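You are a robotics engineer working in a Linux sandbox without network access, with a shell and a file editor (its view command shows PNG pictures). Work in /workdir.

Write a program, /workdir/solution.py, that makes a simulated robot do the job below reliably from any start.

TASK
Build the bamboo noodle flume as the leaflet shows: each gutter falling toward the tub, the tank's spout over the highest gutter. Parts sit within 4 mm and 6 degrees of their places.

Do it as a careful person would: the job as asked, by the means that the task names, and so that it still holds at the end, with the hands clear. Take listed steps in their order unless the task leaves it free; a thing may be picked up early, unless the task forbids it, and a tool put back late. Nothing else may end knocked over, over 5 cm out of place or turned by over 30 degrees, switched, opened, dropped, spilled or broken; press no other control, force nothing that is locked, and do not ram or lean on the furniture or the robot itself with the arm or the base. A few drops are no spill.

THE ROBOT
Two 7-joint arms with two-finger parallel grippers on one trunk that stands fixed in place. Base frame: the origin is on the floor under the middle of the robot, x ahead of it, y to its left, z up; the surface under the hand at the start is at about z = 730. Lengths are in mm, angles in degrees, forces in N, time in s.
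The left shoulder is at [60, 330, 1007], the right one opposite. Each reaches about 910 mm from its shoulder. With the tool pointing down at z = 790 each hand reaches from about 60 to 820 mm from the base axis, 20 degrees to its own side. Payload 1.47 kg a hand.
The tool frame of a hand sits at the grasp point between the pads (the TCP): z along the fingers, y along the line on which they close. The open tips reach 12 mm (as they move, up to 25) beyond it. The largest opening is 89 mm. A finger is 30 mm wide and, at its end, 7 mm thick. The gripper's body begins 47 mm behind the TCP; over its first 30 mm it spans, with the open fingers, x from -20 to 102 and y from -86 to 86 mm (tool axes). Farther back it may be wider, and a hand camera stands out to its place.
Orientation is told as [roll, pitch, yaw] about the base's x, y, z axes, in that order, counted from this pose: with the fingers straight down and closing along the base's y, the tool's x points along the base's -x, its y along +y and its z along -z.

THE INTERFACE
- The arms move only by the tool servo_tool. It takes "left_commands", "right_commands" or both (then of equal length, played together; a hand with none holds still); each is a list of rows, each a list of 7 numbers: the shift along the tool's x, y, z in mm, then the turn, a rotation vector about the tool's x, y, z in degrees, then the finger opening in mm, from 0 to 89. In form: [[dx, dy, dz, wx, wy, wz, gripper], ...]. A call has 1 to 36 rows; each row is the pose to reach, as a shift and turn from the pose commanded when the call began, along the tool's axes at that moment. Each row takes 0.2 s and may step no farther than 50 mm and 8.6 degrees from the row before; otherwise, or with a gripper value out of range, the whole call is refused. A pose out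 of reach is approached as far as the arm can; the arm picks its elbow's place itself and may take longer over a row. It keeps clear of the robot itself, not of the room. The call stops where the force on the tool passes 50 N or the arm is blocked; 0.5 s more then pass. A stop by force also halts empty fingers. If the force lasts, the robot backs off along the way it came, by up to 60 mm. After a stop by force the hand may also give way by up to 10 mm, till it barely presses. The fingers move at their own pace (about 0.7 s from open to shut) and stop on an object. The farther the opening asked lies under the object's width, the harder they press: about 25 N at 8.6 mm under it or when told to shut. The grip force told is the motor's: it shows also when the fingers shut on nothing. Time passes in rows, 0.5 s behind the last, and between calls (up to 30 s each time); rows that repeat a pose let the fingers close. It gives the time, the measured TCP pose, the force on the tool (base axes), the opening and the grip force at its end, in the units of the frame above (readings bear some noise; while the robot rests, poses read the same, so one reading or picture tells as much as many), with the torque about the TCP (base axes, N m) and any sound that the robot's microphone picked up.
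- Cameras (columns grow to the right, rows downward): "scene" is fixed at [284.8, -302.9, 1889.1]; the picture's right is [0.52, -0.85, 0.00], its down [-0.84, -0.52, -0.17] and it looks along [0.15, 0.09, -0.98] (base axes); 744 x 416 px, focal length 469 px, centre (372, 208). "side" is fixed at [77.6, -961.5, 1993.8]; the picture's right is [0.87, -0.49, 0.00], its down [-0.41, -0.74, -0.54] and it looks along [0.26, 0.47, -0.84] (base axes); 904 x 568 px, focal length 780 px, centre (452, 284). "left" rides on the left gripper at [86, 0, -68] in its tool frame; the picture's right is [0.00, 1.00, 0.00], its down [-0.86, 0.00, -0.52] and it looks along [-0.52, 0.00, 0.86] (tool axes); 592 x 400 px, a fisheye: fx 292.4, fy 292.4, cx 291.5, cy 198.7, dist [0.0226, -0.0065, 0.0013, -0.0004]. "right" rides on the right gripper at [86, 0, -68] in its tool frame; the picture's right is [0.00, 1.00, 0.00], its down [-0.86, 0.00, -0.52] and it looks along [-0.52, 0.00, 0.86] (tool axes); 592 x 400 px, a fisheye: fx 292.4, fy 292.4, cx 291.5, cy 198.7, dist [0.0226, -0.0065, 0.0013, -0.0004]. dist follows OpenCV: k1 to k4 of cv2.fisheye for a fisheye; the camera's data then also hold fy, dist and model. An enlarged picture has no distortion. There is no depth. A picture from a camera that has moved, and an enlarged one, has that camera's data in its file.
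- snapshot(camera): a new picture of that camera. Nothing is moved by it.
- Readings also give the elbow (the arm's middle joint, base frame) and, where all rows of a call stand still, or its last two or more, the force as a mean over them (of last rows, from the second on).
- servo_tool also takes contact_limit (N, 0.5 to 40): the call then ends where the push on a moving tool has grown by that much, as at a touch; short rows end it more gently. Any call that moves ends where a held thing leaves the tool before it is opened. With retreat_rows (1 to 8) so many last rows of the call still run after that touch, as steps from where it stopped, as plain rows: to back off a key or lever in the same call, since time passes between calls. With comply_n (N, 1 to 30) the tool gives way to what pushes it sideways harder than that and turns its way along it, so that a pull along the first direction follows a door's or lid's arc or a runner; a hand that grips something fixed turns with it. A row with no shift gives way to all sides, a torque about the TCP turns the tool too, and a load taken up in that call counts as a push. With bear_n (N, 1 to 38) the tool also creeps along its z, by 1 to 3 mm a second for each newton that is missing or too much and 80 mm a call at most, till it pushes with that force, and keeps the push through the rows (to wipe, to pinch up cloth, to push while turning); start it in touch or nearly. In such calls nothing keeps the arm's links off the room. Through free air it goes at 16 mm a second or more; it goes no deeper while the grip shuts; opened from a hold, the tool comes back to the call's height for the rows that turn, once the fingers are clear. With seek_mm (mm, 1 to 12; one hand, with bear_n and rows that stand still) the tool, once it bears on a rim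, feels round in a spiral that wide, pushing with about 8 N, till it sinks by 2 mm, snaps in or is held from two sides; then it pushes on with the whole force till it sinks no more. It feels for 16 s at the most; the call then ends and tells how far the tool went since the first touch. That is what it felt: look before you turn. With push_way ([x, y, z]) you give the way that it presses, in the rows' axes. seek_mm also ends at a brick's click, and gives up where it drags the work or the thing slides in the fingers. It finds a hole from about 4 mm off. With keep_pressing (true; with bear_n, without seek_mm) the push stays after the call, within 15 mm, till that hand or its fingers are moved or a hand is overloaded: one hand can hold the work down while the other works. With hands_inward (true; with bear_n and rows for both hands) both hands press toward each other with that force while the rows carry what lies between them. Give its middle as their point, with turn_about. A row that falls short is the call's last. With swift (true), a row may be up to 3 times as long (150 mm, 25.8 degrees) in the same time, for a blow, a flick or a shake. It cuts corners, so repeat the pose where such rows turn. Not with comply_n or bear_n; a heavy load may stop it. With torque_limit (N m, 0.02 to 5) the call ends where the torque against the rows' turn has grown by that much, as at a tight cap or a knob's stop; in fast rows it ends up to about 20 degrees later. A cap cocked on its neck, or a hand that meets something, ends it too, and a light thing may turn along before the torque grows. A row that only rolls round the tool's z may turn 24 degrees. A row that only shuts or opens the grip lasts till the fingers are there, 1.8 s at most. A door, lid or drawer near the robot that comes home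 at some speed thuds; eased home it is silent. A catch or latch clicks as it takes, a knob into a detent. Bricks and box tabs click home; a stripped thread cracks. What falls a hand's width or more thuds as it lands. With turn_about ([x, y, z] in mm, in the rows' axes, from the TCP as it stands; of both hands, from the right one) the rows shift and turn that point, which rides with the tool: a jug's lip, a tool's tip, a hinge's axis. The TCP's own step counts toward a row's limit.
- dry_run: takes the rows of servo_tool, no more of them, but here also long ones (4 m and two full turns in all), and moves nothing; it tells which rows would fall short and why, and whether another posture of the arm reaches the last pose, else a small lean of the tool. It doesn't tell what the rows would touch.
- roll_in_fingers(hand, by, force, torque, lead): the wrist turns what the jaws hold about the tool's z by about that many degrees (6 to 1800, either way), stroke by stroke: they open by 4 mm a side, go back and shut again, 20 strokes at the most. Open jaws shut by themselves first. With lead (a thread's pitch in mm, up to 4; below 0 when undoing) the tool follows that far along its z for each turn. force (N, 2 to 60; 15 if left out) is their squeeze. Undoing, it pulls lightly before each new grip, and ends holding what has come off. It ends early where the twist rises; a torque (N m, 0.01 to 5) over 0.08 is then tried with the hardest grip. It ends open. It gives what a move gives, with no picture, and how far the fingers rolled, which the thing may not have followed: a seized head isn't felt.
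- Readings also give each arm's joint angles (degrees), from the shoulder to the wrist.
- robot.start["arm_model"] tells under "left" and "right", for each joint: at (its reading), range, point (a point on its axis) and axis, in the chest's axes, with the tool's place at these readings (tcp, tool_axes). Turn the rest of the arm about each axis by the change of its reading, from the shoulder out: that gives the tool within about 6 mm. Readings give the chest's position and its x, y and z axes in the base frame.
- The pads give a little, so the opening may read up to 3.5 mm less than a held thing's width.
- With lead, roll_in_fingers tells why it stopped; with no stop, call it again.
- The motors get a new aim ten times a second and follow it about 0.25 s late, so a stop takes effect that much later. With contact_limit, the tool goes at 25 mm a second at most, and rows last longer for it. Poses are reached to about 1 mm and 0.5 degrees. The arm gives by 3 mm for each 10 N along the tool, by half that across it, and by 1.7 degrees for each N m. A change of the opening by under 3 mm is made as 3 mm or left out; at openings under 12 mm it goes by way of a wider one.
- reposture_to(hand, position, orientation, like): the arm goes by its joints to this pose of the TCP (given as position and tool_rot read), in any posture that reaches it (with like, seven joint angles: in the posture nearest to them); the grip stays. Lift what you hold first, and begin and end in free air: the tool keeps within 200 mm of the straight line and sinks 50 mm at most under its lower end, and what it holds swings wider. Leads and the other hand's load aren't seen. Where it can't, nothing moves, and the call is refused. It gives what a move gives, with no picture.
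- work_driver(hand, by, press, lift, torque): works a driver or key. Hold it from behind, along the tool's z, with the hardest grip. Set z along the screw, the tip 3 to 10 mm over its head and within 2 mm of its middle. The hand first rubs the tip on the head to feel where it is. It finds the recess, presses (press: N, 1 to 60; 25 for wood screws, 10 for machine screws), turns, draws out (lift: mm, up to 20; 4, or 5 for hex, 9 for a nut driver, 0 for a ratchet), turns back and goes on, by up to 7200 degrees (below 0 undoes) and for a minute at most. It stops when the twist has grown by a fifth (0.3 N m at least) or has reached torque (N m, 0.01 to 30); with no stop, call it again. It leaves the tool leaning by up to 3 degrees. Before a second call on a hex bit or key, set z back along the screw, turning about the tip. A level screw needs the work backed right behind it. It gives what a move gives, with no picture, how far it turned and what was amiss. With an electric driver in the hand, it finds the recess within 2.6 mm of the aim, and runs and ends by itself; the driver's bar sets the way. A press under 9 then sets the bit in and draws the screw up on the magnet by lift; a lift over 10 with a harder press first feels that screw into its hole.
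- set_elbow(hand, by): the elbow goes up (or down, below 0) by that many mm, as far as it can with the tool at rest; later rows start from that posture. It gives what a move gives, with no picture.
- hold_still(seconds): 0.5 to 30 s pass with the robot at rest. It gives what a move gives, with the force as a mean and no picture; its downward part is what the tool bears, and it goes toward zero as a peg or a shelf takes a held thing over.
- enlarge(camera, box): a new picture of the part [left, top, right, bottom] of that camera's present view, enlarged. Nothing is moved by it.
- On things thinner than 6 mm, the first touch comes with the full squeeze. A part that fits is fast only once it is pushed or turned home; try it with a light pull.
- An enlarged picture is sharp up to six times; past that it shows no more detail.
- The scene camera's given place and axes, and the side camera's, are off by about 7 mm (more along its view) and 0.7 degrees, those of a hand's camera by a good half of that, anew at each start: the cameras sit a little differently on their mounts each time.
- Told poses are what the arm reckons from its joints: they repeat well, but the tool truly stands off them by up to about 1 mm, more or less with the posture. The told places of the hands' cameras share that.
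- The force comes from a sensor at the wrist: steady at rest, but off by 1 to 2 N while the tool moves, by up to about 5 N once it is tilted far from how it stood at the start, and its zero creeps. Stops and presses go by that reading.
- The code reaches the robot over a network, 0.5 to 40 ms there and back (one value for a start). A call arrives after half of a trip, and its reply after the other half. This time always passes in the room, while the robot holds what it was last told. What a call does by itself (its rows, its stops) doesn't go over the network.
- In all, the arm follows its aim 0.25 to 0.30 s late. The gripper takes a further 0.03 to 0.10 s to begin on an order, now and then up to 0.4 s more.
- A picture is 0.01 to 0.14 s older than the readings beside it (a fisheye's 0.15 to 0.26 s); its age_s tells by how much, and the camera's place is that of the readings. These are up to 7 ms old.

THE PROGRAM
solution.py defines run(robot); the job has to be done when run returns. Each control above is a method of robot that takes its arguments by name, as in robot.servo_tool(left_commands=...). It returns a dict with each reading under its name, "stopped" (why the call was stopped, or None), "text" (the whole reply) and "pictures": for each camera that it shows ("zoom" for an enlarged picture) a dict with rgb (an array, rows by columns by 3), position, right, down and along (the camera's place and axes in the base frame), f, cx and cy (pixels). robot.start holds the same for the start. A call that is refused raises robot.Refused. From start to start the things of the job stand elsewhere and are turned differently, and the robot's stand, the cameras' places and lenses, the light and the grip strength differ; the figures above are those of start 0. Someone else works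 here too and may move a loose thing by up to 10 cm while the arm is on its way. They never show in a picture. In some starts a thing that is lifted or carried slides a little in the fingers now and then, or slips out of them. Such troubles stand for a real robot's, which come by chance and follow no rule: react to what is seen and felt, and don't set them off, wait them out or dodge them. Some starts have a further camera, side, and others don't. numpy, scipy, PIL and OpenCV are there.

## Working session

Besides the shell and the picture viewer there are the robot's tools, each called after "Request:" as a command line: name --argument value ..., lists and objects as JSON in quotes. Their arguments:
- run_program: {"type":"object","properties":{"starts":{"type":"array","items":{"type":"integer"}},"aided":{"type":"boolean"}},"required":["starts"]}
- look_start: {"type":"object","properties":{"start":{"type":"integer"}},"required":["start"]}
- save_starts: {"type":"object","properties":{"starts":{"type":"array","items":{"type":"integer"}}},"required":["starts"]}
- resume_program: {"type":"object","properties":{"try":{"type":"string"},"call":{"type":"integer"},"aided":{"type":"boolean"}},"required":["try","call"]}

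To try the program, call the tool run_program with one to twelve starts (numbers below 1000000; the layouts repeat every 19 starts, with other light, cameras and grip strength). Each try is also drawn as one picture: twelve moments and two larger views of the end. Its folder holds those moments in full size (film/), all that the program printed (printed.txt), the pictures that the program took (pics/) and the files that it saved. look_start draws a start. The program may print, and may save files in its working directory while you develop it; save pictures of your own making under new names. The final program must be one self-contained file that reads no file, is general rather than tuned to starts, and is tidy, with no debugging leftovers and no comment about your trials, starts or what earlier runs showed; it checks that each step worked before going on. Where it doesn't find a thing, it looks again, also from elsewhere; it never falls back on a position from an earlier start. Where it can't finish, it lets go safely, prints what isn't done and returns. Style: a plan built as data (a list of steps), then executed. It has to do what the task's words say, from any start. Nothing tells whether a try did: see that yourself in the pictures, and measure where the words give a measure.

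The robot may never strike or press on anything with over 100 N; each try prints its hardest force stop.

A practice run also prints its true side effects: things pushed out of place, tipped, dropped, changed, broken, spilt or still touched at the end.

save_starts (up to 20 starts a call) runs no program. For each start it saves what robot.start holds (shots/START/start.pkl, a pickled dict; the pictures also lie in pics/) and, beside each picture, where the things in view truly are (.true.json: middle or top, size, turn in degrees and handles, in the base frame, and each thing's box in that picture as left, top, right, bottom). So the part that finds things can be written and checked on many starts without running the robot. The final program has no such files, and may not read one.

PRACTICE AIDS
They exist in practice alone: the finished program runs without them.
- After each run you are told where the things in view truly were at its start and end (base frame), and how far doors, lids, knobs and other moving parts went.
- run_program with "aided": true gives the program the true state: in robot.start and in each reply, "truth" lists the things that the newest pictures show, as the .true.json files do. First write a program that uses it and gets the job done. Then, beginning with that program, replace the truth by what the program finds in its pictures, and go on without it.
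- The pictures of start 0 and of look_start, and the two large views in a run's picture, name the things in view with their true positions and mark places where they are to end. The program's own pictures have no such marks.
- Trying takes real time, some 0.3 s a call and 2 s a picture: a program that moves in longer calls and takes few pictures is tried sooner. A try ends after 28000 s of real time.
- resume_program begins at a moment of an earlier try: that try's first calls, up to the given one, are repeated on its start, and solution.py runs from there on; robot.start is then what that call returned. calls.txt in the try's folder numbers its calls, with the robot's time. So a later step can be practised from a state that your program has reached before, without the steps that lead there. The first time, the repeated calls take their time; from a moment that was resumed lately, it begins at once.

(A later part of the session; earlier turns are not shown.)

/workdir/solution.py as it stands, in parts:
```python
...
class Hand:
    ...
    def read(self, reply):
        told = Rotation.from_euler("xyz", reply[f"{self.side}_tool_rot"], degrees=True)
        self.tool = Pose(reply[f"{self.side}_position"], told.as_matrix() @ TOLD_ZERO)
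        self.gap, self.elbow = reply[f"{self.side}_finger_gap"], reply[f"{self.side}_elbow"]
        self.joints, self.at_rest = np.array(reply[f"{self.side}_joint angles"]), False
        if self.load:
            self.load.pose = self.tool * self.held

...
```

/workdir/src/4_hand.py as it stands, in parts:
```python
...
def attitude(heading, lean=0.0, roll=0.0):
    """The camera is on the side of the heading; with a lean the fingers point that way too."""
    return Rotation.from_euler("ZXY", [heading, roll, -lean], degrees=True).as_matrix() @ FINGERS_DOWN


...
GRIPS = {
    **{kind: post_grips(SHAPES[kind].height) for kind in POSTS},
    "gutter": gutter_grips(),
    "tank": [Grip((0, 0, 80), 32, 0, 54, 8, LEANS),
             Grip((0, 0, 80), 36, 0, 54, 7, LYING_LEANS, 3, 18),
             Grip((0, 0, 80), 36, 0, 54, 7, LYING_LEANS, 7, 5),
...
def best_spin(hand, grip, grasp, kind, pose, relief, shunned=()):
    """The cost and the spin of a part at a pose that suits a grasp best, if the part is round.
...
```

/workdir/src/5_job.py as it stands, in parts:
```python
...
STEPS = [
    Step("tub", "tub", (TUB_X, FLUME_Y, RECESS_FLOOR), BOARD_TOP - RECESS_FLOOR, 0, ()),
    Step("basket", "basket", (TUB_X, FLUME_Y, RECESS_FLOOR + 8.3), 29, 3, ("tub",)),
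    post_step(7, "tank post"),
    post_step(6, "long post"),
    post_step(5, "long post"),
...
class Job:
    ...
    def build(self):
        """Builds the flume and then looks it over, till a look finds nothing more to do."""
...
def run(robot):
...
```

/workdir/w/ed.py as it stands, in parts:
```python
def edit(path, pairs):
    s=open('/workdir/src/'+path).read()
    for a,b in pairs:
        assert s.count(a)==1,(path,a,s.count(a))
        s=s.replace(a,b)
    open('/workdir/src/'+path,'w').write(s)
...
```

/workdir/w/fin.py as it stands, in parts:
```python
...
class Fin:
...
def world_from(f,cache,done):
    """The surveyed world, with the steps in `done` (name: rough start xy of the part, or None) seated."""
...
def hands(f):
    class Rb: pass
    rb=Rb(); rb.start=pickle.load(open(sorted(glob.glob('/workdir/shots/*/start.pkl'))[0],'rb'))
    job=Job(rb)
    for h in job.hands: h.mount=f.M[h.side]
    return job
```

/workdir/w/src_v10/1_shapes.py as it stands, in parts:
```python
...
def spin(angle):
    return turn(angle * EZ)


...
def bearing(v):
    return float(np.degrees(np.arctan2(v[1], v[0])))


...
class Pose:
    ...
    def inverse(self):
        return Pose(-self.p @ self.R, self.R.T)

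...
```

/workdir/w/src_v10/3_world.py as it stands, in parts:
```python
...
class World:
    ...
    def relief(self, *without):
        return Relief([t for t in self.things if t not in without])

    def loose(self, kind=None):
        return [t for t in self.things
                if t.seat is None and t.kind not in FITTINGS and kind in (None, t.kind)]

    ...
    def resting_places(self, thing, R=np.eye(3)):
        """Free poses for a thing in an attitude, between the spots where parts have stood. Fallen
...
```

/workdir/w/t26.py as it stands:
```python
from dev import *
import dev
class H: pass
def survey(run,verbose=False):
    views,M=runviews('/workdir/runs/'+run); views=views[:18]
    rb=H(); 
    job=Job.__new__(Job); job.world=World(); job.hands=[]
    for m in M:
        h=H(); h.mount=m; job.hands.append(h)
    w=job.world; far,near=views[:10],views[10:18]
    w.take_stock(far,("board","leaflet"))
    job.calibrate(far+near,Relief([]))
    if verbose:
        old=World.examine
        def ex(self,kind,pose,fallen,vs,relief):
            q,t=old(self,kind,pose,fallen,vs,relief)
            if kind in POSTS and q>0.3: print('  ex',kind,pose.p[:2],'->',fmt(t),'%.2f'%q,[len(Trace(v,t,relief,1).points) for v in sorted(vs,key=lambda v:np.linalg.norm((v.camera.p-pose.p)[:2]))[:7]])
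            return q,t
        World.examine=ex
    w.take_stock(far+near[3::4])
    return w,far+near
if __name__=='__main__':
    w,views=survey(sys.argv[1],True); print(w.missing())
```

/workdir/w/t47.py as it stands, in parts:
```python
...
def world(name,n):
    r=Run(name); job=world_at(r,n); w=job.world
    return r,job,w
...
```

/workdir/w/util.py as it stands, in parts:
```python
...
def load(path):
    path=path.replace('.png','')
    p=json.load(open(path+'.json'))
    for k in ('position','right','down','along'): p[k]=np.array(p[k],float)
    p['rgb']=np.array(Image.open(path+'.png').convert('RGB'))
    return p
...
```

```bash
cd /workdir/w && cat > t_fl2.py <<'E'
from fin import *
S=pickle.load(open('/workdir/w/st114.pkl','rb'))
f=Fin('036_start114'); w=world_from(f,'/workdir/w/c114.pkl',[s.name for s in STEPS[:12]])
job=hands(f); job.world=w; h=job.hands[1]; t=h.load=w.loose('tank')[0]; h.held=Pose(*S['held']); h.grip=GRIPS['tank'][1]
h.joints=np.array([-142,-44,152,112,-105,-85,23]); h.tool=Pose([357,-20,870],attitude(120,60)); t.pose=h.tool*h.held
for a in (0,-30,-60,30):
    R=spin(bearing(t.pose.R[:,0])+a)
    for p in itertools.islice(w.resting_places(t,R),60):
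        c,_=best_spin(h,h.grip,h.held.inverse(),'tank',p,w.relief(t))
        if c<np.inf: print(a,p.p,round(bearing(p.R[:,0])),round(c,1))
E
python3 t_fl2.py
```

```text
0 [ 367.78 -600.    730.  ] -58 5.9
-60 [ 427.11 -600.    730.  ] -28 3.4
-60 [ 367.78 -600.    730.  ] -28 5.4
30 [ 427.11 -600.    730.  ] -28 3.4
30 [ 367.78 -600.    730.  ] -28 5.4
```

```bash
cd /workdir; wc -l src/*.py; grep -n "flipped\|was_flipped" src/*.py; diff <(cat w/src_v10/4_hand.py) src/4_hand.py
```

```text
   481 src/1_shapes.py
   371 src/2_vision.py
   171 src/3_world.py
   504 src/4_hand.py
   585 src/5_job.py
  2112 total
src/4_hand.py:76:    def is_flipped(self):
src/4_hand.py:82:        """Whether the shoulder has twisted toward its stops, the wrist has flipped over, or the
src/4_hand.py:84:        return abs(self.joints[2]) > 90 or self.is_flipped or self.fell_short
src/4_hand.py:89:        """With the elbow up: the wrist, the elbow, the wrist's bend and the hand's twist. A flipped
src/4_hand.py:96:            wrist = heel - self.WRIST_OFFSET * (-offset if self.load and self.is_flipped else offset)
src/4_hand.py:127:        if self.load and self.is_flipped:           # the wrist's housing may then point any way
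src/4_hand.py:264:        was_flipped = self.is_flipped
src/4_hand.py:271:        if self.is_flipped and not (self.load and was_flipped):
src/4_hand.py:272:            raise Trouble(f"the {self.side} wrist flipped over on the way")
src/4_hand.py:335:        if not self.parked and not self.is_flipped:
29a30,34
> def attitude_angles(R):
>     heading, roll, backward = Rotation.from_matrix(R @ FINGERS_DOWN).as_euler("ZXY", degrees=True)
>     return heading, -backward, roll
> 
> 
70a76,80
>     def is_flipped(self):
>         """Whether the wrist is bent the other way, which puts it on the hand's far side."""
>         return self.joints[5] < 0
> 
>     @property
74c84
<         return abs(self.joints[2]) > 90 or self.joints[5] < 0 or self.fell_short
---
>         return abs(self.joints[2]) > 90 or self.is_flipped or self.fell_short
79c89,90
<         """With the elbow up: the wrist, the elbow, the wrist's bend and the hand's twist."""
---
>         """With the elbow up: the wrist, the elbow, the wrist's bend and the hand's twist. A flipped
>         wrist is set right before the hand is used again, so it counts only under a load."""
85c96
<             wrist = heel - self.WRIST_OFFSET * offset
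---
>             wrist = heel - self.WRIST_OFFSET * (-offset if self.load and self.is_flipped else offset)
115a127,128
>         if self.load and self.is_flipped:           # the wrist's housing may then point any way
>             under.append(wrist + box_skin([-80] * 3, [80] * 3, 20))
157c170
<             angles = Rotation.from_matrix(pose.R @ FINGERS_DOWN).as_euler("ZXY", degrees=True)
---
>             heading, lean, roll = attitude_angles(pose.R)
159c172
<             ends.append(np.r_[pose.p, azimuth + wrap(angles[0] - azimuth), -angles[2], angles[1]])
---
>             ends.append(np.r_[pose.p, azimuth + wrap(heading - azimuth), lean, roll])
163a177,182
>     def detour(self, end, pull, upright):
>         """A pose to pass near a route's end: closer to the shoulder, or with the fingers down."""
>         pose = Pose(end.p, attitude(attitude_angles(end.R)[0])) if upright else end
>         inward = unit((self.shoulder - end.p) * [1, 1, 0])
>         return pose.shifted(pull * inward) if self.spare_reach(pose) < 200 else pose
> 
165c184,185
<         """Waypoints that rise, cross over everything and come down above the goal."""
---
>         """Waypoints that rise, cross over everything and come down above the goal. They keep within
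>         reach, and keep the wrist bent, since a straight wrist may flip over."""
169c189
<         for margin, pull in itertools.product((26, 14, 8), (0, 60, 130, 220)):
---
>         for margin, upright, pull in itertools.product((26, 14, 8), (False, True), (0, 60, 130, 220)):
171,173c191,192
<             if pull:
<                 corners[1:1] = [c.shifted(pull * unit((self.shoulder - c.p) * [1, 1, 0]))
<                                 if self.spare_reach(c) < 200 else c for c in corners]
---
>             if pull or upright:
>                 corners[1:1] = [self.detour(end, pull, upright) for end in corners]
183,186c202,206
<             spare = min(self.spare_reach(p) for p in track)
<             if best is None or spare > best[0]:
<                 best = spare, track
<             if spare > 6:
---
>             spare, bend = np.min([(self.spare_reach(p), self.posture(p)[2]) for p in track], 0)
>             ease = min(spare, 6), min(5 * (bend // 5), 10)
>             if best is None or ease > best[0]:
>                 best = ease, track
>             if ease == (6, 10):
243a264
>         was_flipped = self.is_flipped
249a271,272
>         if self.is_flipped and not (self.load and was_flipped):
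>             raise Trouble(f"the {self.side} wrist flipped over on the way")
312c335
<         if not self.parked:
---
>         if not self.parked and not self.is_flipped:
```

```bash
cd /workdir; diff w/src_v10/5_job.py src/5_job.py; grep -n "def put_aside" -A70 src/5_job.py; grep -n "def resting_places" -A45 src/*.py
```

```text
515a516
>                 self.tries[purpose.name] += 2       # a mishap counts for more than a change of plan
417:    def put_aside(self, hand, origin):
418-        """Leaves the load where it came from, or else at a free spot, or else right below."""
419-        thing = hand.load
420-        places = itertools.islice(self.world.resting_places(thing), 60)
421-        if origin.R[2, 2] > 0.999 and origin.p[2] < TABLE + HOLE_FLOOR + 3:
422-            places = itertools.chain([origin], places)
423-        goals = filter(None, (self.goal_for_load(hand, place) for place in places))
424-        for goal in itertools.islice(goals, 3):
425-            try:
426-                self.set_down(hand, goal, BOARD_TOP - HOLE_FLOOR if goal.p[2] > TABLE + 4 else 0)
427-                return
428-            except Slipped:
429-                raise
430-            except Trouble as trouble:
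431-                print(f"Putting the {thing.kind} aside: {trouble}")
432-        hand.feel((TABLE - 5 - thing.hull[:, 2].min()) * EZ, 5, 4)
433-        self.let_go(hand)
434-
435-    def move(self, plan, step=None):
436-        """Carries out a plan that ends on a step's seat, or on the table; the hand ends empty."""
437-        hand, thing, origin = plan.hand, plan.thing, plan.thing.pose
438-        try:
439-            try:
440-                self.take(plan)
441-                goal = self.goal_for_load(hand, plan.goal)
442-                if goal is None:
443-                    raise Trouble(f"the {thing.kind} sits badly in the fingers")
444-                if step:                            # a part that is dropped lands nearer the hand
445-                    to_hand = unit(((goal * hand.held.inverse()).p - goal.p) * [1, 1, 0])
446-                    aim = goal.shifted(-step.drop * (EZ + 0.4 * to_hand))
447-                    self.set_down(hand, aim, step.entry, step.drop, True)
448-                else:
449-                    self.set_down(hand, goal)
450-            except Trouble as trouble:
451-                if not isinstance(trouble, (Moved, Slipped)):
452-                    self.doubt(hand.tool.p, 120)
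453-                if hand.load and not isinstance(trouble, Slipped):
454-                    note("ASIDE", trouble)  # DEV
455-                    self.put_aside(hand, origin)
456-                raise
457-        except Slipped:
458-            note("SLIP", thing, hand.tool)  # DEV
459-            hand.load = None
460-            self.doubt(thing.middle, 170)
461-            hand.rise(40)
462-            self.find_again(thing)
463-            raise
464-
465-    # Going through the steps
466-
467-    def options(self, step):
468-        """What may be moved for a step, as (parts, the step that they are for, whether they may go
469-        there now). Parts that lie on the board are in the way and come first; those that stand
470-        close to the wanted ones come last."""
471-        def aside(things):
472-            for thing in things:
473-                own = next(s for s in STEPS if s.kind == thing.kind and s.name not in self.done)
474-                if self.tries[own.name] < MOST_TRIES:
475-                    yield [thing], own, own is step and strays == [thing]
476-
477-        strays, wanted = self.world.strays(), self.world.loose(step.kind)
478-        yield from aside(strays)
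479-        yield wanted, step, True
480-        yield from aside(self.world.neighbours(wanted))
481-
482-    def next_plan(self, step):
483-        """The next move for a step, and the step that the moved part is for. A part that stands is
484-        looked at from afar before the plan is final."""
485-        for things, purpose, direct in self.options(step):
486-            goal = self.world.board.pose * Pose(np.add(purpose.seat, purpose.drop * EZ))
487-            plan = self.choose(things, goal, self.shunned[purpose.name], direct)
src/3_world.py:156:    def resting_places(self, thing, R=np.eye(3)):
src/3_world.py-157-        """Free poses for a thing in an attitude, between the spots where parts have stood. Fallen
src/3_world.py-158-        parts are given more room, as they are harder to take."""
src/3_world.py-159-        hull, relief = cv2.convexHull(np.float32(self.footholds)), self.relief(thing)
src/3_world.py-160-        fallen = Relief([t for t in self.loose() if t.tilt > 15 and t is not thing])
src/3_world.py-161-        spots = [p for p in lattice(WORK_LO, WORK_HI, 20) if cv2.pointPolygonTest(hull, tuple(p), True) > 5]
src/3_world.py-162-        angles = range(0, 360, 45 if R[2, 2] < 0.9 else 90 if thing.shape.period else 360)
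src/3_world.py-163-        rest, used = thing.shape.at_rest(R), []
src/3_world.py-164-        for spot in sorted(spots, key=lambda p: np.linalg.norm(p - [450, 0])):
src/3_world.py-165-            if all(np.linalg.norm(spot - other) > 55 for other in used):
src/3_world.py-166-                for angle in angles:
src/3_world.py-167-                    pose = Pose([*spot, TABLE], spin(angle)) * rest
src/3_world.py-168-                    points = pose.out(thing.shape.cloud[::11])
src/3_world.py-169-                    if max(relief.under(points, 20).max(), fallen.under(points, 60).max()) <= TABLE:
src/3_world.py-170-                        used.append(spot)
src/3_world.py-171-                        yield pose
```

```bash
cd /workdir; sed -n 60,345p src/4_hand.py; cat w/h114.py
```

```text
        if self.load:
            self.load.pose = self.tool * self.held

    def call(self, control, **arguments):
        try:
            reply = getattr(self.robot, control)(**arguments)
        except self.robot.Refused as refusal:
            raise Trouble(f"the robot refused {control}: {refusal}") from None
        if control not in ("snapshot", "enlarge"):
            self.read(reply)
        return reply

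    def azimuth(self, point):
        return bearing(point - self.shoulder)

    @property
    def is_flipped(self):
        """Whether the wrist is bent the other way, which puts it on the hand's far side."""
        return self.joints[5] < 0

    @property
    def is_wound_up(self):
        """Whether the shoulder has twisted toward its stops, the wrist has flipped over, or the
        arm has fallen short of a goal since it was last unfolded."""
        return abs(self.joints[2]) > 90 or self.is_flipped or self.fell_short

    # What the arm can do

    def posture(self, tool):
        """With the elbow up: the wrist, the elbow, the wrist's bend and the hand's twist. A flipped
        wrist is set right before the hand is used again, so it counts only under a load."""
        x, _, z = tool.R.T
        heel = tool.p - self.WRIST_LENGTH * z
        forearm = unit(heel - self.shoulder)
        for _ in range(3):
            offset = unit(forearm - forearm @ z * z)
            wrist = heel - self.WRIST_OFFSET * (-offset if self.load and self.is_flipped else offset)
            span = np.linalg.norm(wrist - self.shoulder)
            ahead = (wrist - self.shoulder) / span
            up = unit(EZ - ahead[2] * ahead)
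            cosine = (self.FOREARM ** 2 + span ** 2 - self.UPPER_ARM ** 2) / (2 * self.FOREARM * span)
            dip = np.arccos(np.clip(cosine, -1, 1))
            axis = dip + np.radians(self.FOREARM_KINK)
            forearm = np.cos(axis) * ahead - np.sin(axis) * up
        elbow = wrist - self.FOREARM * (np.cos(dip) * ahead - np.sin(dip) * up)
        bend = np.degrees(np.arctan2(-z @ (np.sin(axis) * ahead + np.cos(axis) * up), z @ forearm))
        return wrist, elbow, bend, angle_between(x, offset)

    def spare_reach(self, tool):
        return self.UPPER_ARM + self.FOREARM - np.linalg.norm(self.posture(tool)[0] - self.shoulder)

    def strain(self, tool):
        """0 for an easy pose, more near the arm's limits, infinite beyond them."""
        wrist, _, bend, twist = self.posture(tool)
        span = np.linalg.norm(wrist - self.shoulder)
        spare = self.UPPER_ARM + self.FOREARM - span
        off_other_arm = np.hypot(*(wrist - self.shoulder * [1, -1, 1])[:2])
        if spare < 5 or span < 170 or off_other_arm < 240 or not 10 < bend < 150 or twist > 160:
            return np.inf
        return (ramp(45 - spare, 20) + ramp(230 - span, 30) + ramp(300 - off_other_arm, 40)
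                + ramp(30 - bend, 10) + ramp(twist - 90, 40))

    def body_points(self, tool):
        """Points of the gripper's body and of the forearm's underside."""
        wrist, elbow, _, _ = self.posture(tool)
        side = 45 * unit(np.cross(wrist - elbow, EZ))
        under = [spaced(wrist, elbow, 20) + shift for shift in (-62 * EZ, side - 40 * EZ, -side - 40 * EZ)]
        if self.load and self.is_flipped:           # the wrist's housing may then point any way
            under.append(wrist + box_skin([-80] * 3, [80] * 3, 20))
        return np.vstack([tool.out(GRIPPER_BODY), *under])

    def crowding(self, tool, gaps, relief):
        """0 if the hand has ample room at and above this pose, infinite if it would touch."""
        fingers = tool.out(np.vstack([p for gap in gaps for p in finger_parts(round(gap))]))
        body, least = self.body_points(tool), np.inf
        for margin, cost in ((2, 9), (4, 5), (8, 2), (12, 0.7), (20, 0)):
            if ((fingers[:, 2] < relief.under(fingers, margin) + 1).any()
                    or (body[:, 2] < relief.under(body, margin + 4) + margin / 2 + 4).any()):
                break
            least = cost
        return least

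    def clear_height(self, tool, relief, margin, floor=TABLE):
        """The lowest height of this pose at which hand and load clear everything by the margin."""
        own = [*finger_parts(round(self.gap)), *finger_parts(round(self.opening))]
        if self.load:
            own.append(self.held.out(self.load.shape.cloud[::23]))
        points = np.vstack([tool.out(np.vstack(own)), self.body_points(tool)])
        ground = np.maximum(relief.under(points, margin), floor)
        return tool.p[2] + (ground + margin - points[:, 2]).max()

    def within_reach(self, tool):
        """The pose, drawn toward the shoulder as far as the arm needs."""
        inward = unit((self.shoulder - tool.p) * [1, 1, 0])
        for _ in range(40):
            if self.spare_reach(tool) > 20:
                break
            tool = tool.shifted(10 * inward)
        return tool

    def top_reach(self, tool, height):
        """That height, or else the highest above the pose at which the arm can hold the tool so."""
        while height > tool.p[2] and self.spare_reach(tool.at_height(height)) < 8:
            height -= 5
        return height

    def between(self, a, b, step, turn_step):
        """Poses from a (left out) to b; the hand turns the way that keeps clear of its stop."""
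        ends = []
        for pose in (a, b):
            heading, lean, roll = attitude_angles(pose.R)
            azimuth = self.azimuth(pose.p - self.WRIST_LENGTH * pose.R[:, 2])
            ends.append(np.r_[pose.p, azimuth + wrap(heading - azimuth), lean, roll])
        change = ends[1] - ends[0]
        count = np.ceil(max(np.linalg.norm(change[:3]) / step, np.abs(change[3:]).sum() / turn_step, 1))
        return [Pose(v[:3], attitude(*v[3:])) for v in np.linspace(*ends, int(count) + 1)[1:]]

    def detour(self, end, pull, upright):
        """A pose to pass near a route's end: closer to the shoulder, or with the fingers down."""
        pose = Pose(end.p, attitude(attitude_angles(end.R)[0])) if upright else end
        inward = unit((self.shoulder - end.p) * [1, 1, 0])
        return pose.shifted(pull * inward) if self.spare_reach(pose) < 200 else pose

    def route(self, goal, relief, floor):
        """Waypoints that rise, cross over everything and come down above the goal. They keep within
        reach, and keep the wrist bent, since a straight wrist may flip over."""
        start, best = self.tool, None
        if np.linalg.norm((goal.p - start.p)[:2]) < 25:
            floor = TABLE
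        for margin, upright, pull in itertools.product((26, 14, 8), (False, True), (0, 60, 130, 220)):
            corners = [start, goal]
            if pull or upright:
                corners[1:1] = [self.detour(end, pull, upright) for end in corners]
            track = [start] + [p for a, b in zip(corners, corners[1:]) for p in self.between(a, b, 22, 7)]
            heights = np.array([max(self.clear_height(p, relief, margin),
                                    self.top_reach(p, self.clear_height(p, relief, margin, floor - margin)))
                                for p in track])
            heights[[0, -1]] = np.maximum(heights[[0, -1]], [start.p[2], goal.p[2]])
            padded = np.pad(heights, 1, "edge")
            heights = np.max([padded[:-2], heights, padded[2:]], 0)
            heights = np.minimum(np.maximum.accumulate(heights), np.maximum.accumulate(heights[::-1])[::-1])
            track = [p.at_height(z) for p, z in zip(track, heights)]
            spare, bend = np.min([(self.spare_reach(p), self.posture(p)[2]) for p in track], 0)
            ease = min(spare, 6), min(5 * (bend // 5), 10)
            if best is None or ease > best[0]:
                best = ease, track
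            if ease == (6, 10):
                break
        return best[1]

    def viewpoint(self, point, relief, distance, aside, slant):
        """The cost and the pose to look down on a point at a slant; aside turns it round that point."""
        options = []
        for lean, swing in itertools.product(range(-10, 31 + slant, 10), (0, -30, 30, -60, 60)):
            heading = self.azimuth(point) + aside + swing
            R = attitude(heading, lean)
            sight = attitude(heading, lean - CAMERA_PITCH + 8)[:, 2]
            wish = Pose(point - distance * sight - R @ CAMERA_AT, R)
            tool = self.within_reach(wish)
            tool = self.within_reach(tool.at_height(max(tool.p[2], self.clear_height(tool, relief, 26))))
            cost = np.linalg.norm(tool.p - wish.p) / 40 + abs(abs(lean - 25) - slant) / 12 + abs(swing) / 40
            options.append((cost + self.strain(tool), tool))
        return min(options, key=lambda option: option[0])

    # What the arm does

    def send(self, poses, **options):
        """Follows poses that lie a row apart; returns why the arm stopped, or None."""
        self.parked = False
        for first in range(0, len(poses), 20):
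            rows, undo = [], self.tool.inverse()
            for pose in self.between(self.tool, poses[first], 48, 8.3) + poses[first + 1:first + 20]:
                move = undo * pose
                rotation = Rotation.from_matrix(move.R).as_rotvec(degrees=True)
                rows.append([*map(float, move.p), *map(float, rotation), self.opening])
            reply = self.call("servo_tool", **{f"{self.side}_commands": rows}, **options)
            if self.load and (self.gap < self.grip.least_gap(12) or "left the tool" in str(reply["stopped"])):
                raise Slipped(f"the {self.load.kind} slipped out of the fingers")
            if reply["stopped"]:
                return reply["stopped"]
            if np.linalg.norm(self.tool.p - pose.p) > 8:
                break
        return None

    def go(self, *waypoints, careful=False):
        """Moves through free air; if careful, slowly and only till it touches something."""
        step = 5 if careful else 30 if self.load else 40
        poses = [p for a, b in zip((self.tool, *waypoints), waypoints)
                 for p in self.between(a, b, step, step / 4 if careful else 7.5)]
        if self.send(poses, **({"contact_limit": 8} if careful else {})):
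            raise Trouble(f"the {self.side} hand met something on its way")
        if np.linalg.norm(self.tool.p - waypoints[-1].p) > 8:
            self.fell_short = True
            raise Trouble(f"the {self.side} arm can't reach its goal")

    def raise_elbow(self):
        sag = self.posture(self.tool)[1][2] - self.elbow[2]
        if sag > 40:
            before = self.joints, self.tool  # DEV
            self.call("set_elbow", hand=self.side, by=float(sag))
            note("elbow", self.side, sag, self.posture(self.tool)[1][2] - self.elbow[2], before[0].round(), self.joints.round(), self.tool.p - before[1].p)  # DEV

    def travel(self, goal, relief, floor=None, careful=False):
        """Goes to a pose over everything that is known, and no lower than the floor."""
        was_flipped = self.is_flipped
        track = self.route(goal, relief, floor or TABLE + (70 if self.load else TALLEST_PART + 10))
        if track[0].p[2] > self.tool.p[2] + 2:
            self.go(track[0])
        self.raise_elbow()
        self.go(*track[1:])
        self.raise_elbow()
        if self.is_flipped and not (self.load and was_flipped):
            raise Trouble(f"the {self.side} wrist flipped over on the way")
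        if track[-1].p[2] > goal.p[2] + 2:
            self.go(goal, careful=careful)

    def settle(self, goal, point):
        """Goes to a nearby pose and corrects it till a point of the tool's frame is in line."""
        self.go(goal, careful=True)
        for _ in range(3):
            miss = (goal.out(point) - self.tool.out(point)) * [1, 1, 0]
            if np.linalg.norm(miss) < 0.5:
                break
            self.go(self.tool.shifted(miss))

    def feel(self, shift, limit, step):
        """Goes straight on till it touches; returns whether it did."""
        poses = self.between(self.tool, self.tool.shifted(shift), step, 7.5)
        return self.send(poses, contact_limit=limit) is not None

    def rise(self, by):
        """Goes straight up, as far of that as the arm can."""
        height = max(self.top_reach(self.tool, self.tool.p[2] + by), self.tool.p[2] + min(by, 15))
        self.send(self.between(self.tool, self.tool.at_height(height), 30, 7.5))

    def set_opening(self, opening):
        self.opening = float(opening)
        self.send([self.tool] * 2)

    def look(self, points=None):
        """The camera's whole view, or an enlarged one of what lies around the points."""
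        if not self.at_rest:
            self.call("hold_still", seconds=0.5)
            self.at_rest = True
        if points is None:
            picture = self.call("snapshot", camera=self.side)["pictures"][self.side]
            self.whole_view = View(picture, self.tool, self.gap, self.mount)
            return self.whole_view
        whole = self.whole_view
        pixels = whole.project(whole.tool.out(self.tool.into(points)))
        size = np.array(whole.free.shape[::-1]) - 1
        lo = np.clip(pixels.min(0) - 14, 0, size - 100)
        hi = np.clip(pixels.max(0) + 14, lo + 100, size)
        reply = self.call("enlarge", camera=self.side, box=[int(v) for v in (*lo, *hi)])
        return View(reply["pictures"]["zoom"], self.tool, self.gap, self.mount)

    def rest_pose(self):
        place = np.array([240.0, 640.0 * self.sign, 1080.0])
        return Pose(place, attitude(self.azimuth(place), 10))

    def unfold(self):
        """Goes to the rest pose, in a posture with the elbow up and the joints in mid-range."""
        self.opening, self.fell_short = 89.0, False
        self.rise(max(1080 - self.tool.p[2], 1))
        rest = self.rest_pose()
        told = Rotation.from_matrix(rest.R @ TOLD_ZERO).as_euler("xyz", degrees=True)
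        like = [-self.sign * self.azimuth(rest.p), -10, 0, 110, 0, 70, 0]
        try:
            self.call("reposture_to", hand=self.side, position=rest.p.tolist(),
                      orientation=told.tolist(), like=like)
        except Trouble:
            self.send(self.between(self.tool, rest, 40, 7.5))
        self.parked = np.linalg.norm(self.tool.p - rest.p) < 30

    def park(self, relief):
        if not self.parked and not self.is_flipped:
            try:
                self.travel(self.rest_pose(), relief)
                self.parked = not self.is_wound_up
            except Trouble as trouble:
                print(f"Parking: {trouble}")
        if not self.parked:
            note("UNFOLD", self.side, self.joints.round())  # DEV
            self.unfold()


import pickle,sys,subprocess
S=pickle.load(open('/workdir/w/st114.pkl','rb'))
def L(x):
    import numpy as np
    if isinstance(x,np.ndarray): return x.tolist()
    if isinstance(x,(list,tuple)): return [L(v) for v in x]
    if isinstance(x,dict): return {k:L(v) for k,v in x.items()}
    return x if x is None or isinstance(x,str) else float(x)
subprocess.run(['python3','/workdir/w/build.py','final'])
tail='''
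S = %r
def run(robot):
    np.set_printoptions(precision=0, suppress=True, linewidth=200)
    job = Job(robot); w = job.world
    for k, p, R, seat in S["things"]:
        t = Thing(k, Pose(p, R)); t.seat = None if seat is None else Pose(seat); w.things.append(t)
    w.footholds = [np.array(p) for p in S["footholds"]]
    for h in job.hands: h.mount[:] = S["M"][h.side]
    left, hand = job.hands; left.parked = True
    t = w.loose("tank")[0]
    hand.load, hand.held, hand.grip, hand.opening = t, Pose(*S["held"]), GRIPS["tank"][1], 0.0
    t.pose = hand.tool * hand.held
    plain = Hand.call; n = [0]
    def call(self, control, **a):
        r = plain(self, control, **a)
        if control not in ("snapshot", "enlarge", "hold_still", "dry_run"):
            n[0] += 1
            from PIL import Image
            pic = robot.snapshot(camera="scene")["pictures"]["scene"]["rgb"]
            Image.fromarray(np.uint8(pic)).save(f"sc_{n[0]:02d}.png")
            wr, el, b, tw = self.posture(self.tool)
            print(n[0], control, len(a.get("right_commands", [])), self.tool.p, Rotation.from_matrix(self.tool.R @ FINGERS_DOWN).as_euler("ZXY", degrees=True), "J", self.joints, "el", np.array(self.elbow), "model", wr, el, round(b), round(tw), r["stopped"], [l for l in r["text"].split("\\n") if "sound" in l or "thud" in l])
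        return r
    Hand.call = call
    print(hand.joints, hand.elbow)
    hand.look()
    goal = Pose([*S["goal"][0][:2], TABLE], spin(S["goal"][1]))
    try:
        job.set_down(hand, goal)
        job.move_over(np.array([560, 25, 897.0]), None, 180, 0, slant=25)
    except Trouble as e:
        print("trouble", e)
''' % L(S)
open('/workdir/solution.py','a').write(tail)
```

```bash
cd /workdir; sed -n 300,435p src/5_job.py; sed -n 487,585p src/5_job.py; diff <(python3 - <<'E'
print(open('/workdir/solution.py').read()[-2500:])
E
) /dev/null
```

```text
        else:
            self.undo(step.name)
            thing.pose = seen.pose if quality > 0.6 else thing.pose
            self.relocate(thing)
            if thing not in world.things or not sits_at(thing, world.board.pose * seat, 3.8):
                raise Moved(f"the {thing.kind} isn't in its place")
        thing.seat, thing.pose = seat, world.board.pose * seat
        self.done[step.name] = thing

    # Handling

    def choose(self, things, goal, shunned, direct=True):
        """The best plan for one of the things. Where it is awkward or impossible to bring one
        straight to the goal, the plan may end on the table, where it can be gripped anew."""
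        plans = [plan for thing in things if direct and not thing.ends_in_doubt
                 for plan in plan_moves(self.hands, thing, [goal], self.world.relief(thing), shunned)]
        if not any(plan.cost < 14 for plan in plans):
            plans += [plan for thing in things for plan in self.relays(thing, goal, shunned)]
        return min(plans, key=lambda plan: plan.cost, default=None)

    def relays(self, thing, goal, shunned):
        """A few plans that leave a thing on the table: upright, where a hand can take it on to
        the goal, or else still lying, where a hand has the room to stand it up."""
        relief, plans = self.world.relief(thing), []
        cleared = self.world.relief(thing, *self.world.strays())
        for lying in (False, True)[:1 + (thing.tilt > 45)]:
            rests = self.world.resting_places(thing, thing.flat_attitude if lying else np.eye(3))
            for first in plan_moves(self.hands, thing, itertools.islice(rests, 120), relief, shunned):
                laid = Thing(thing.kind, first.goal)
                then = Pose([*laid.middle[:2], TABLE], goal.R) if lying else goal
                plans += [first._replace(cost=first.cost + onward.cost + 3 + 6 * lying, direct=False)
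                          for onward in plan_moves(self.hands, laid, [then], cleared)]
                if len(plans) == 10:
                    break
            if any(plan.cost < 25 for plan in plans):
                break
        return plans

    def take(self, plan):
        """Grips the part and lifts it a little."""
        hand, thing, grip = self.use(plan.hand), plan.thing, plan.grip
        tool = thing.pose * plan.grasp
        back = way_out(thing.pose, tool)
        hover = tool.shifted((grip.depth + 25) * back)
        hand.opening = grip.opening
        hand.travel(hover, self.world.relief(), careful=True)
        self.check_surroundings(hand.look())
        self.confirm(thing, hand)
        planned, tool = tool, thing.pose * plan.grasp
        if (np.linalg.norm(tool.p - planned.p) > 12 or not np.allclose(tool.R, planned.R, atol=0.3)
                or hand.crowding(tool.shifted(2 * EZ), (grip.width,), self.world.relief(thing)) == np.inf):
            raise Moved(f"the {thing.kind} wasn't where it had been")
        hand.settle(tool.shifted((grip.depth + 15) * back), np.zeros(3))
        if hand.feel(back * (back @ (tool.p - hand.tool.p)), 5, 5) and back @ (hand.tool.p - tool.p) > 3:
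            hand.go(hover)
            raise Trouble(f"the fingers met something above the {thing.kind}")
        hand.set_opening(0)
        note("gap", hand.gap, hand.tool.p - tool.p)  # DEV
        if not grip.least_gap(6) <= hand.gap <= grip.width + 5:
            hand.set_opening(grip.opening)
            hand.go(hover)
            raise Trouble(f"the fingers didn't close on the {thing.kind}")
        held = hand.tool.inverse() * thing.pose
        centred = (plan.grasp.inverse().p[1] - held.p[1]) * EY
        hand.load, hand.held, hand.grip = thing, held.shifted(centred), grip
        if hand.feel(22 * EZ, 12, 5):
            raise Trouble(f"the {thing.kind} is stuck")
        expected = thing.middle
        self.locate_load(hand)
        if (expected - thing.middle)[2] > 0.55 * grip.depth:
            raise Trouble(f"the {thing.kind} has slid to the fingertips")

    def goal_for_load(self, hand, goal):
        """The goal, spun to suit the way that the part now sits in the hand; None if none does."""
        cost, turned = best_spin(hand, hand.grip, hand.held.inverse(), hand.load.kind, goal,
                                 self.world.relief(hand.load))
        return goal * turned if cost < np.inf else None

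    def set_down(self, hand, goal, entry=0.0, drop=0.0, on_board=False):
        """Brings the load over its goal, lines it up by eye and lowers it till it rests there."""
        world, thing = self.world, hand.load
        seat = world.board.pose.inverse() * goal

        def height():
            return thing.pose.p[2] - goal.p[2] - drop

        hand.travel(goal.shifted((entry + 32) * EZ) * hand.held.inverse(), world.relief(thing), careful=True)
        self.locate_load(hand)
        for nudge in NUDGES:
            for _ in range(3):
                if on_board:
                    self.locate_board(hand)
                    goal = world.board.pose * seat
                shift, angle = misfit(thing, goal.at_height(thing.pose.p[2]))
                hand.settle(goal.shifted([*nudge, entry + 7]) * hand.held.inverse(), hand.held.p)
                if shift < 4 and angle < 3:
                    break
                self.locate_load(hand)
            hand.feel(-(height() + (0 if drop else 5)) * EZ, 5, 2)
            note("lowered", thing.kind, height(), (thing.pose.p - goal.p)[:2], nudge)  # DEV
            if 2 < height() < entry - 1 and not drop:
                hand.feel(-(height() + 4) * EZ, 10, 1.5)
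                note("pressed", thing.kind, height(), (thing.pose.p - goal.p)[:2], nudge)  # DEV
            self.locate_load(hand)
            if height() < (2.8 if on_board else 7):
                self.let_go(hand)
                thing.pose = goal.shifted((thing.pose.p - goal.p) * [1, 1, 0])
                return
            hand.rise(max(entry + 12 - drop - height(), 8))
            self.locate_load(hand)
        raise Trouble(f"the {thing.kind} doesn't go into its place")

    def let_go(self, hand):
        back, hand.load = way_out(hand.load.pose, hand.tool), None
        hand.set_opening(hand.grip.opening)
        hand.send(hand.between(hand.tool, hand.tool.shifted((hand.grip.depth + 16) * back), 8, 7.5))

    def put_aside(self, hand, origin):
        """Leaves the load where it came from, or else at a free spot, or else right below."""
        thing = hand.load
        places = itertools.islice(self.world.resting_places(thing), 60)
        if origin.R[2, 2] > 0.999 and origin.p[2] < TABLE + HOLE_FLOOR + 3:
            places = itertools.chain([origin], places)
        goals = filter(None, (self.goal_for_load(hand, place) for place in places))
        for goal in itertools.islice(goals, 3):
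            try:
                self.set_down(hand, goal, BOARD_TOP - HOLE_FLOOR if goal.p[2] > TABLE + 4 else 0)
                return
            except Slipped:
                raise
            except Trouble as trouble:
                print(f"Putting the {thing.kind} aside: {trouble}")
        hand.feel((TABLE - 5 - thing.hull[:, 2].min()) * EZ, 5, 4)
        self.let_go(hand)

    def move(self, plan, step=None):
            plan = self.choose(things, goal, self.shunned[purpose.name], direct)
            self.tries[purpose.name] += plan is not None
            if plan and plan.thing.tilt < 15:
                self.check_surroundings(self.move_over(plan.thing.middle, plan.hand).look())
                self.confirm(plan.thing, plan.hand)
                plan = self.choose([plan.thing], goal, self.shunned[purpose.name], direct)
            if plan:
                return plan, purpose
        self.tries[step.name] += MOST_TRIES // 4
        self.look_anew(step.kind)
        raise Moved(f"no {step.kind} was seen where a hand could take it")

    def attempt(self, step):
        """Makes one move for a step, unless its part is there already, and checks the outcome."""
        for thing in self.world.loose(step.kind):
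            if sits_at(thing, self.world.board.pose * Pose(step.seat)):
                self.tries[step.name] += 1
                self.verify(thing, step)
                return
        plan, purpose = self.next_plan(step)
        thing, tool = plan.thing, plan.thing.pose * plan.grasp
        if thing in self.world.strays():
            self.doubt(thing.middle, max(thing.shape.height / 2, thing.shape.radius) + 25)
        note("plan", step.name, plan.hand.side, plan.cost, plan.direct, tool, plan.goal * plan.grasp, thing.kind)  # DEV
        try:
            self.move(plan, step if plan.direct else None)
        except Trouble as trouble:
            if not isinstance(trouble, (Moved, Slipped)):
                self.shunned[purpose.name].append((plan.hand, tool.R))
                self.tries[purpose.name] += 2       # a mishap counts for more than a change of plan
            raise
        if plan.direct:
            self.verify(thing, step, plan.hand)
        elif thing.tilt > 45:
            self.relocate(thing)

    def doubt(self, point, reach):
        """Notes that the placed parts around a point may have been knocked."""
        self.doubted |= {name for name, thing in self.done.items()
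                         if np.hypot(*(thing.hull - point)[:, :2].T).min() < reach}

    def inspect(self, step):
        """Settles a doubt. A covered part can't be seen; it is judged by the part on top of it."""
        self.doubted.remove(step.name)
        if step.name in self.done and not self.world.is_covered(self.done[step.name]):
            self.verify(self.done[step.name], step)

    def undo(self, name):
        """Counts a step as not done, and with it those that need it."""
        if name in self.done:
            self.done.pop(name).seat = None
            for step in STEPS:
                if name in step.needs:
                    self.undo(step.name)

    def work(self):
        """Settles the doubts from the top down, and does the open steps in their order."""
        while True:
            tasks = [(self.inspect, s) for s in STEPS[::-1] if s.name in self.doubted]
            tasks += [(self.attempt, s) for s in STEPS if s.name not in self.done
                      and self.tries[s.name] < MOST_TRIES and self.done.keys() >= set(s.needs)]
            if not tasks:
                return
            action, step = tasks[0]
            try:
                action(step)
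            except Trouble as trouble:
                print(f"{step.name}: {trouble}")
                note("TROUBLE", step.name, trouble)  # DEV
                if not isinstance(trouble, (Moved, Slipped)):
                    self.clear_hands()

    def build(self):
        """Builds the flume and then looks it over, till a look finds nothing more to do."""
        self.survey()
        self.work()
        for _ in range(3):
            self.doubted, tries = set(self.done), self.tries.copy()
            self.work()
            if self.tries == tries:
                return

    def clear_hands(self):
        for hand in self.hands:
            try:
                hand.park(self.world.relief())
            except Trouble as trouble:
                print(f"Parking: {trouble}")


def run(robot):
    job = Job(robot)
    try:
        job.build()
    except Trouble as trouble:
        print(f"Stopped: {trouble}")
    job.clear_hands()
    left = [step.name for step in STEPS if step.name not in job.done]
    print("Not done: " + ", ".join(left) if left else "The flume is built.")
1,39d0
< 52424, -41.48567555219737], [410.85744465140954, -180.05201294386976], [409.9001425189313, -348.1155981975767], [675.3666859261381, -157.4197754257128], [410.36505083521826, -292.08384239428176], [411.57598241853094, -69.36716382612096], [415.68397054955005, -566.673763250515], [411.47769596812975, -123.80719278782375]], 'held': [[-48.51647173369349, -0.16920680469456784, 53.36219653342994], [[0.016297596654179337, 0.5075099811949896, 0.8615267524213245], [0.9993346631083968, -0.03617395193959019, 0.0024117029458337637], [0.032378215198220504, 0.8609408636867616, -0.5078103642267994]]], 'goal': [[346.96835624267146, -1.0925619664204764, 729.9387645923305], 31.355169369033764]}
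< def run(robot):
<     np.set_printoptions(precision=0, suppress=True, linewidth=200)
<     job = Job(robot); w = job.world
<     for k, p, R, seat in S["things"]:
<         t = Thing(k, Pose(p, R)); t.seat = None if seat is None else Pose(seat); w.things.append(t)
<     w.footholds = [np.array(p) for p in S["footholds"]]
<     for h in job.hands: h.mount[:] = S["M"][h.side]
<     left, hand = job.hands; left.parked = True
<     t = w.loose("tank")[0]
<     hand.load, hand.held, hand.grip, hand.opening = t, Pose(*S["held"]), GRIPS["tank"][1], 0.0
<     t.pose = hand.tool * hand.held
<     plain = Hand.call; n = [0]
<     def call(self, control, **a):
<         r = plain(self, control, **a)
<         if control not in ("snapshot", "enlarge", "hold_still", "dry_run"):
<             n[0] += 1
<             from PIL import Image
<             wr, el, b, tw = self.posture(self.tool)
<             print(n[0], control, len(a.get("right_commands", [])), self.tool.p, Rotation.from_matrix(self.tool.R @ FINGERS_DOWN).as_euler("ZXY", degrees=True), "J", self.joints, "el", np.array(self.elbow), "model", wr, el, round(b), round(tw), r["stopped"], [l for l in r["text"].split("\n") if "sound" in l or "thud" in l])
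<         return r
<     Hand.call = call
<     print(hand.joints, hand.elbow)
<     hand.look()
<     det = Hand.detour; rt = Hand.route
<     def once(self, *a):
<         Hand.detour = lambda self, end, pull, upright: end
<         try: return rt(self, *a)
<         finally: Hand.detour = det; Hand.route = rt
<     Hand.route = once
<     goal = Pose([*S["goal"][0][:2], TABLE], spin(S["goal"][1]))
<     try:
<         job.set_down(hand, goal)
<         job.move_over(np.array([560, 25, 897.0]), None, 180, 0, slant=25)
<     except Trouble as e:
<         print("trouble", e)
<         job.put_aside(hand, Pose([0,0,0], turn(90*EX)))
<         job.clear_hands()
< 
```

```bash
cd /workdir; grep -n "def yaw" -B1 -A4 src/1_shapes.py; cp solution.py w/harness_forced.py; cd w; python3 - <<'E'
from ed import edit
edit('5_job.py',[("""        places = itertools.islice(self.world.resting_places(thing), 60)
        if origin""","""        facing = spin(thing.pose.yaw if hand.is_flipped else 0)
        places = itertools.islice(self.world.resting_places(thing, facing), 60)
        if origin""")])
E
cd ..; python3 - <<'E'
import subprocess
h=open('/workdir/w/harness_forced.py').read()
tail=h[h.index('\nS = {'):]
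subprocess.run(['python3','/workdir/w/build.py','final'])
open('/workdir/solution.py','a').write(tail)
E
python3 -c "import ast;ast.parse(open('/workdir/solution.py').read())"; grep -n facing solution.py
```

```text
2093 lines
196:        facing = np.einsum("nfk,nk->nf", self.edges[:, 2:], sight).max(1) > 0.12
197:        points, tangents = [self.edges[facing, 0]], [self.edges[facing, 1]]
260:    for side, (radius, facing) in itertools.product((-1, 1), ((21.7, 1), (18, -1))):
263:                       side * along, facing * arc @ frame.R.T)
264:        shape.add_line(*frame.out([[facing * half, y * side, 0] for y in (18, 22)]), EZ, EZ, 0.8)
1931:        facing = spin(thing.pose.yaw if hand.is_flipped else 0)
1932:        places = itertools.islice(self.world.resting_places(thing, facing), 60)
```

Request:
resume_program --try "036_start114" --call 664

```text
start 114: the program crashed; ended at 957 s after 7 calls; force stops 0; side effects: flume tank is still touched; picture: runs/044_start114/film.png
truly, at the start (base frame, mm): flume board middle [537.0, -250.0, 740.0], turned -90.0 degrees; tank post middle [411.0, -68.0, 817.0], turned -90.0 degrees; long post middle [410.0, -348.0, 801.0], turned -90.0 degrees; long post middle [410.0, -180.0, 801.0], turned -90.0 degrees; medium post middle [416.0, -567.0, 778.0], turned 160.0 degrees; medium post middle [675.0, -156.0, 778.0], turned -139.0 degrees; short post middle [411.0, -124.0, 769.0], turned -90.0 degrees; short post middle [410.0, -292.0, 769.0], turned -90.0 degrees; bamboo gutter middle [327.0, -41.0, 752.0], turned -85.0 degrees; bamboo gutter middle [306.0, -246.0, 752.0], turned -94.0 degrees; bamboo gutter middle [321.0, -500.0, 752.0], turned 89.0 degrees; bamboo tank middle [612.0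, 177.0, 770.0], turned 35.0 degrees; tank lid middle [433.0, 150.0, 743.0], turned -123.0 degrees; noodle tub middle [717.0, -570.0, 749.0], turned -180.0 degrees; straining basket middle [572.0, -668.0, 752.0], turned 74.0 degrees; dipping cup middle [322.0, 128.0, 758.0], turned -92.0 degrees
truly, at the end (base frame, mm): flume board middle [537.0, -250.0, 740.0], turned -90.0 degrees; tank post middle [559.0, 24.0, 817.0], turned -57.0 degrees; long post middle [560.0, -129.0, 801.0], turned -70.0 degrees; long post middle [560.0, -49.0, 801.0], turned -91.0 degrees; medium post middle [560.0, -269.0, 785.0], turned -159.0 degrees; medium post middle [559.0, -189.0, 785.0], turned -88.0 degrees; short post middle [560.0, -329.0, 769.0], turned 167.0 degrees; short post middle [560.0, -409.0, 769.0], turned 169.0 degrees; bamboo gutter middle [560.0, -369.0, 812.0], turned -90.0 degrees; bamboo gutter middle [561.0, -88.0, 876.0], turned -90.0 degrees; bamboo gutter middle [559.0, -229.0, 844.0], turned -90.0 degrees; bamboo tank middle [332.0, 1.0, 843.0], turned 175.0 degrees; tank lid middle [433.0, 150.0, 743.0], turned -123.0 degrees; noodle tub middle [561.0, -489.0, 762.0], turned 170.0 degrees; straining basket middle [560.0, -490.0, 772.0], turned 93.0 degrees; dipping cup middle [322.0, 128.0, 758.0], turned -92.0 degrees
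[-73. -70. 115. 109.  21.  19. 157.] [22.0, -45.0, 1084.8]
1 servo_tool 6 [544.  80. 959.] [-103.   52.   -1.] J [-66. -58. 101. 108.  16.  31. 149.] el [   5.  -76. 1153.] model [ 350.   54. 1127.] [ 154. -205. 1260.] 28 164 None []
2 set_elbow 0 [546.  79. 959.] [-104.   52.   -0.] J [-74. -40. 114. 107. -22.  32. 174.] el [  50. -119. 1217.] model [ 351.   53. 1127.] [ 155. -206. 1260.] 28 164 None []
3 servo_tool 20 [468.  39. 903.] [-13.  31. -25.] J [-97.  -8. 137. 140. -15.  -5.  78.] el [ 105. -254. 1291.] model [ 357.   13. 1134.] [ 146. -231. 1274.] 16 90 None []
4 servo_tool 20 [393.  -1. 878.] [ 78.  10. -48.] J [-133.  -24.  146.  133.  -89.  -58.   49.] el [ 190. -232. 1256.] model [ 429. -228.  997.] [ 208. -289. 1262.] 7 125 None []
5 servo_tool 9 [358. -20. 870.] [119.  -0. -60.] J [-143.  -43.  153.  112. -106.  -84.   23.] el [ 262. -208. 1188.] model [ 513. -215.  939.] [ 282. -274. 1197.] 54 148 None []
trouble the right wrist flipped over on the way
Traceback (most recent call last):
  File "solution.py", line 2127, in run
    job.set_down(hand, goal)
    ~~~~~~~~~~~~^^^^^^^^^^^^
  File "solution.py", line 1899, in set_down
    hand.travel(goal.shifted((entry + 32) * EZ) * hand.held.inverse(), world.relief(thing), careful=True)
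    ~~~~~~~~~~~^^^^^^^^^^^^^^^^^^^^^^^^^^^^^^^^^^^^^^^^^^^^^^^^^^^^^^^^^^^^^^^^^^^^^^^^^^^^^^^^^^^^^^^^^^
  File "solution.py", line 1290, in travel
    raise Trouble(f"the {self.side} wrist flipped over on the way")
<run_path>.Trouble: the right wrist flipped over on the way

During handling of the above exception, another exception occurred:

Traceback (most recent call last):
  File "solution.py", line 2131, in run
    job.put_aside(hand, Pose([0,0,0], turn(90*EX)))
    ~~~~~~~~~~~~~^^^^^^^^^^^^^^^^^^^^^^^^^^^^^^^^^^
  File "solution.py", line 1931, in put_aside
    facing = spin(thing.pose.yaw if hand.is_flipped else 0)
                  ^^^^^^^^^^^^^^
AttributeError: 'Pose' object has no attribute 'yaw'
```

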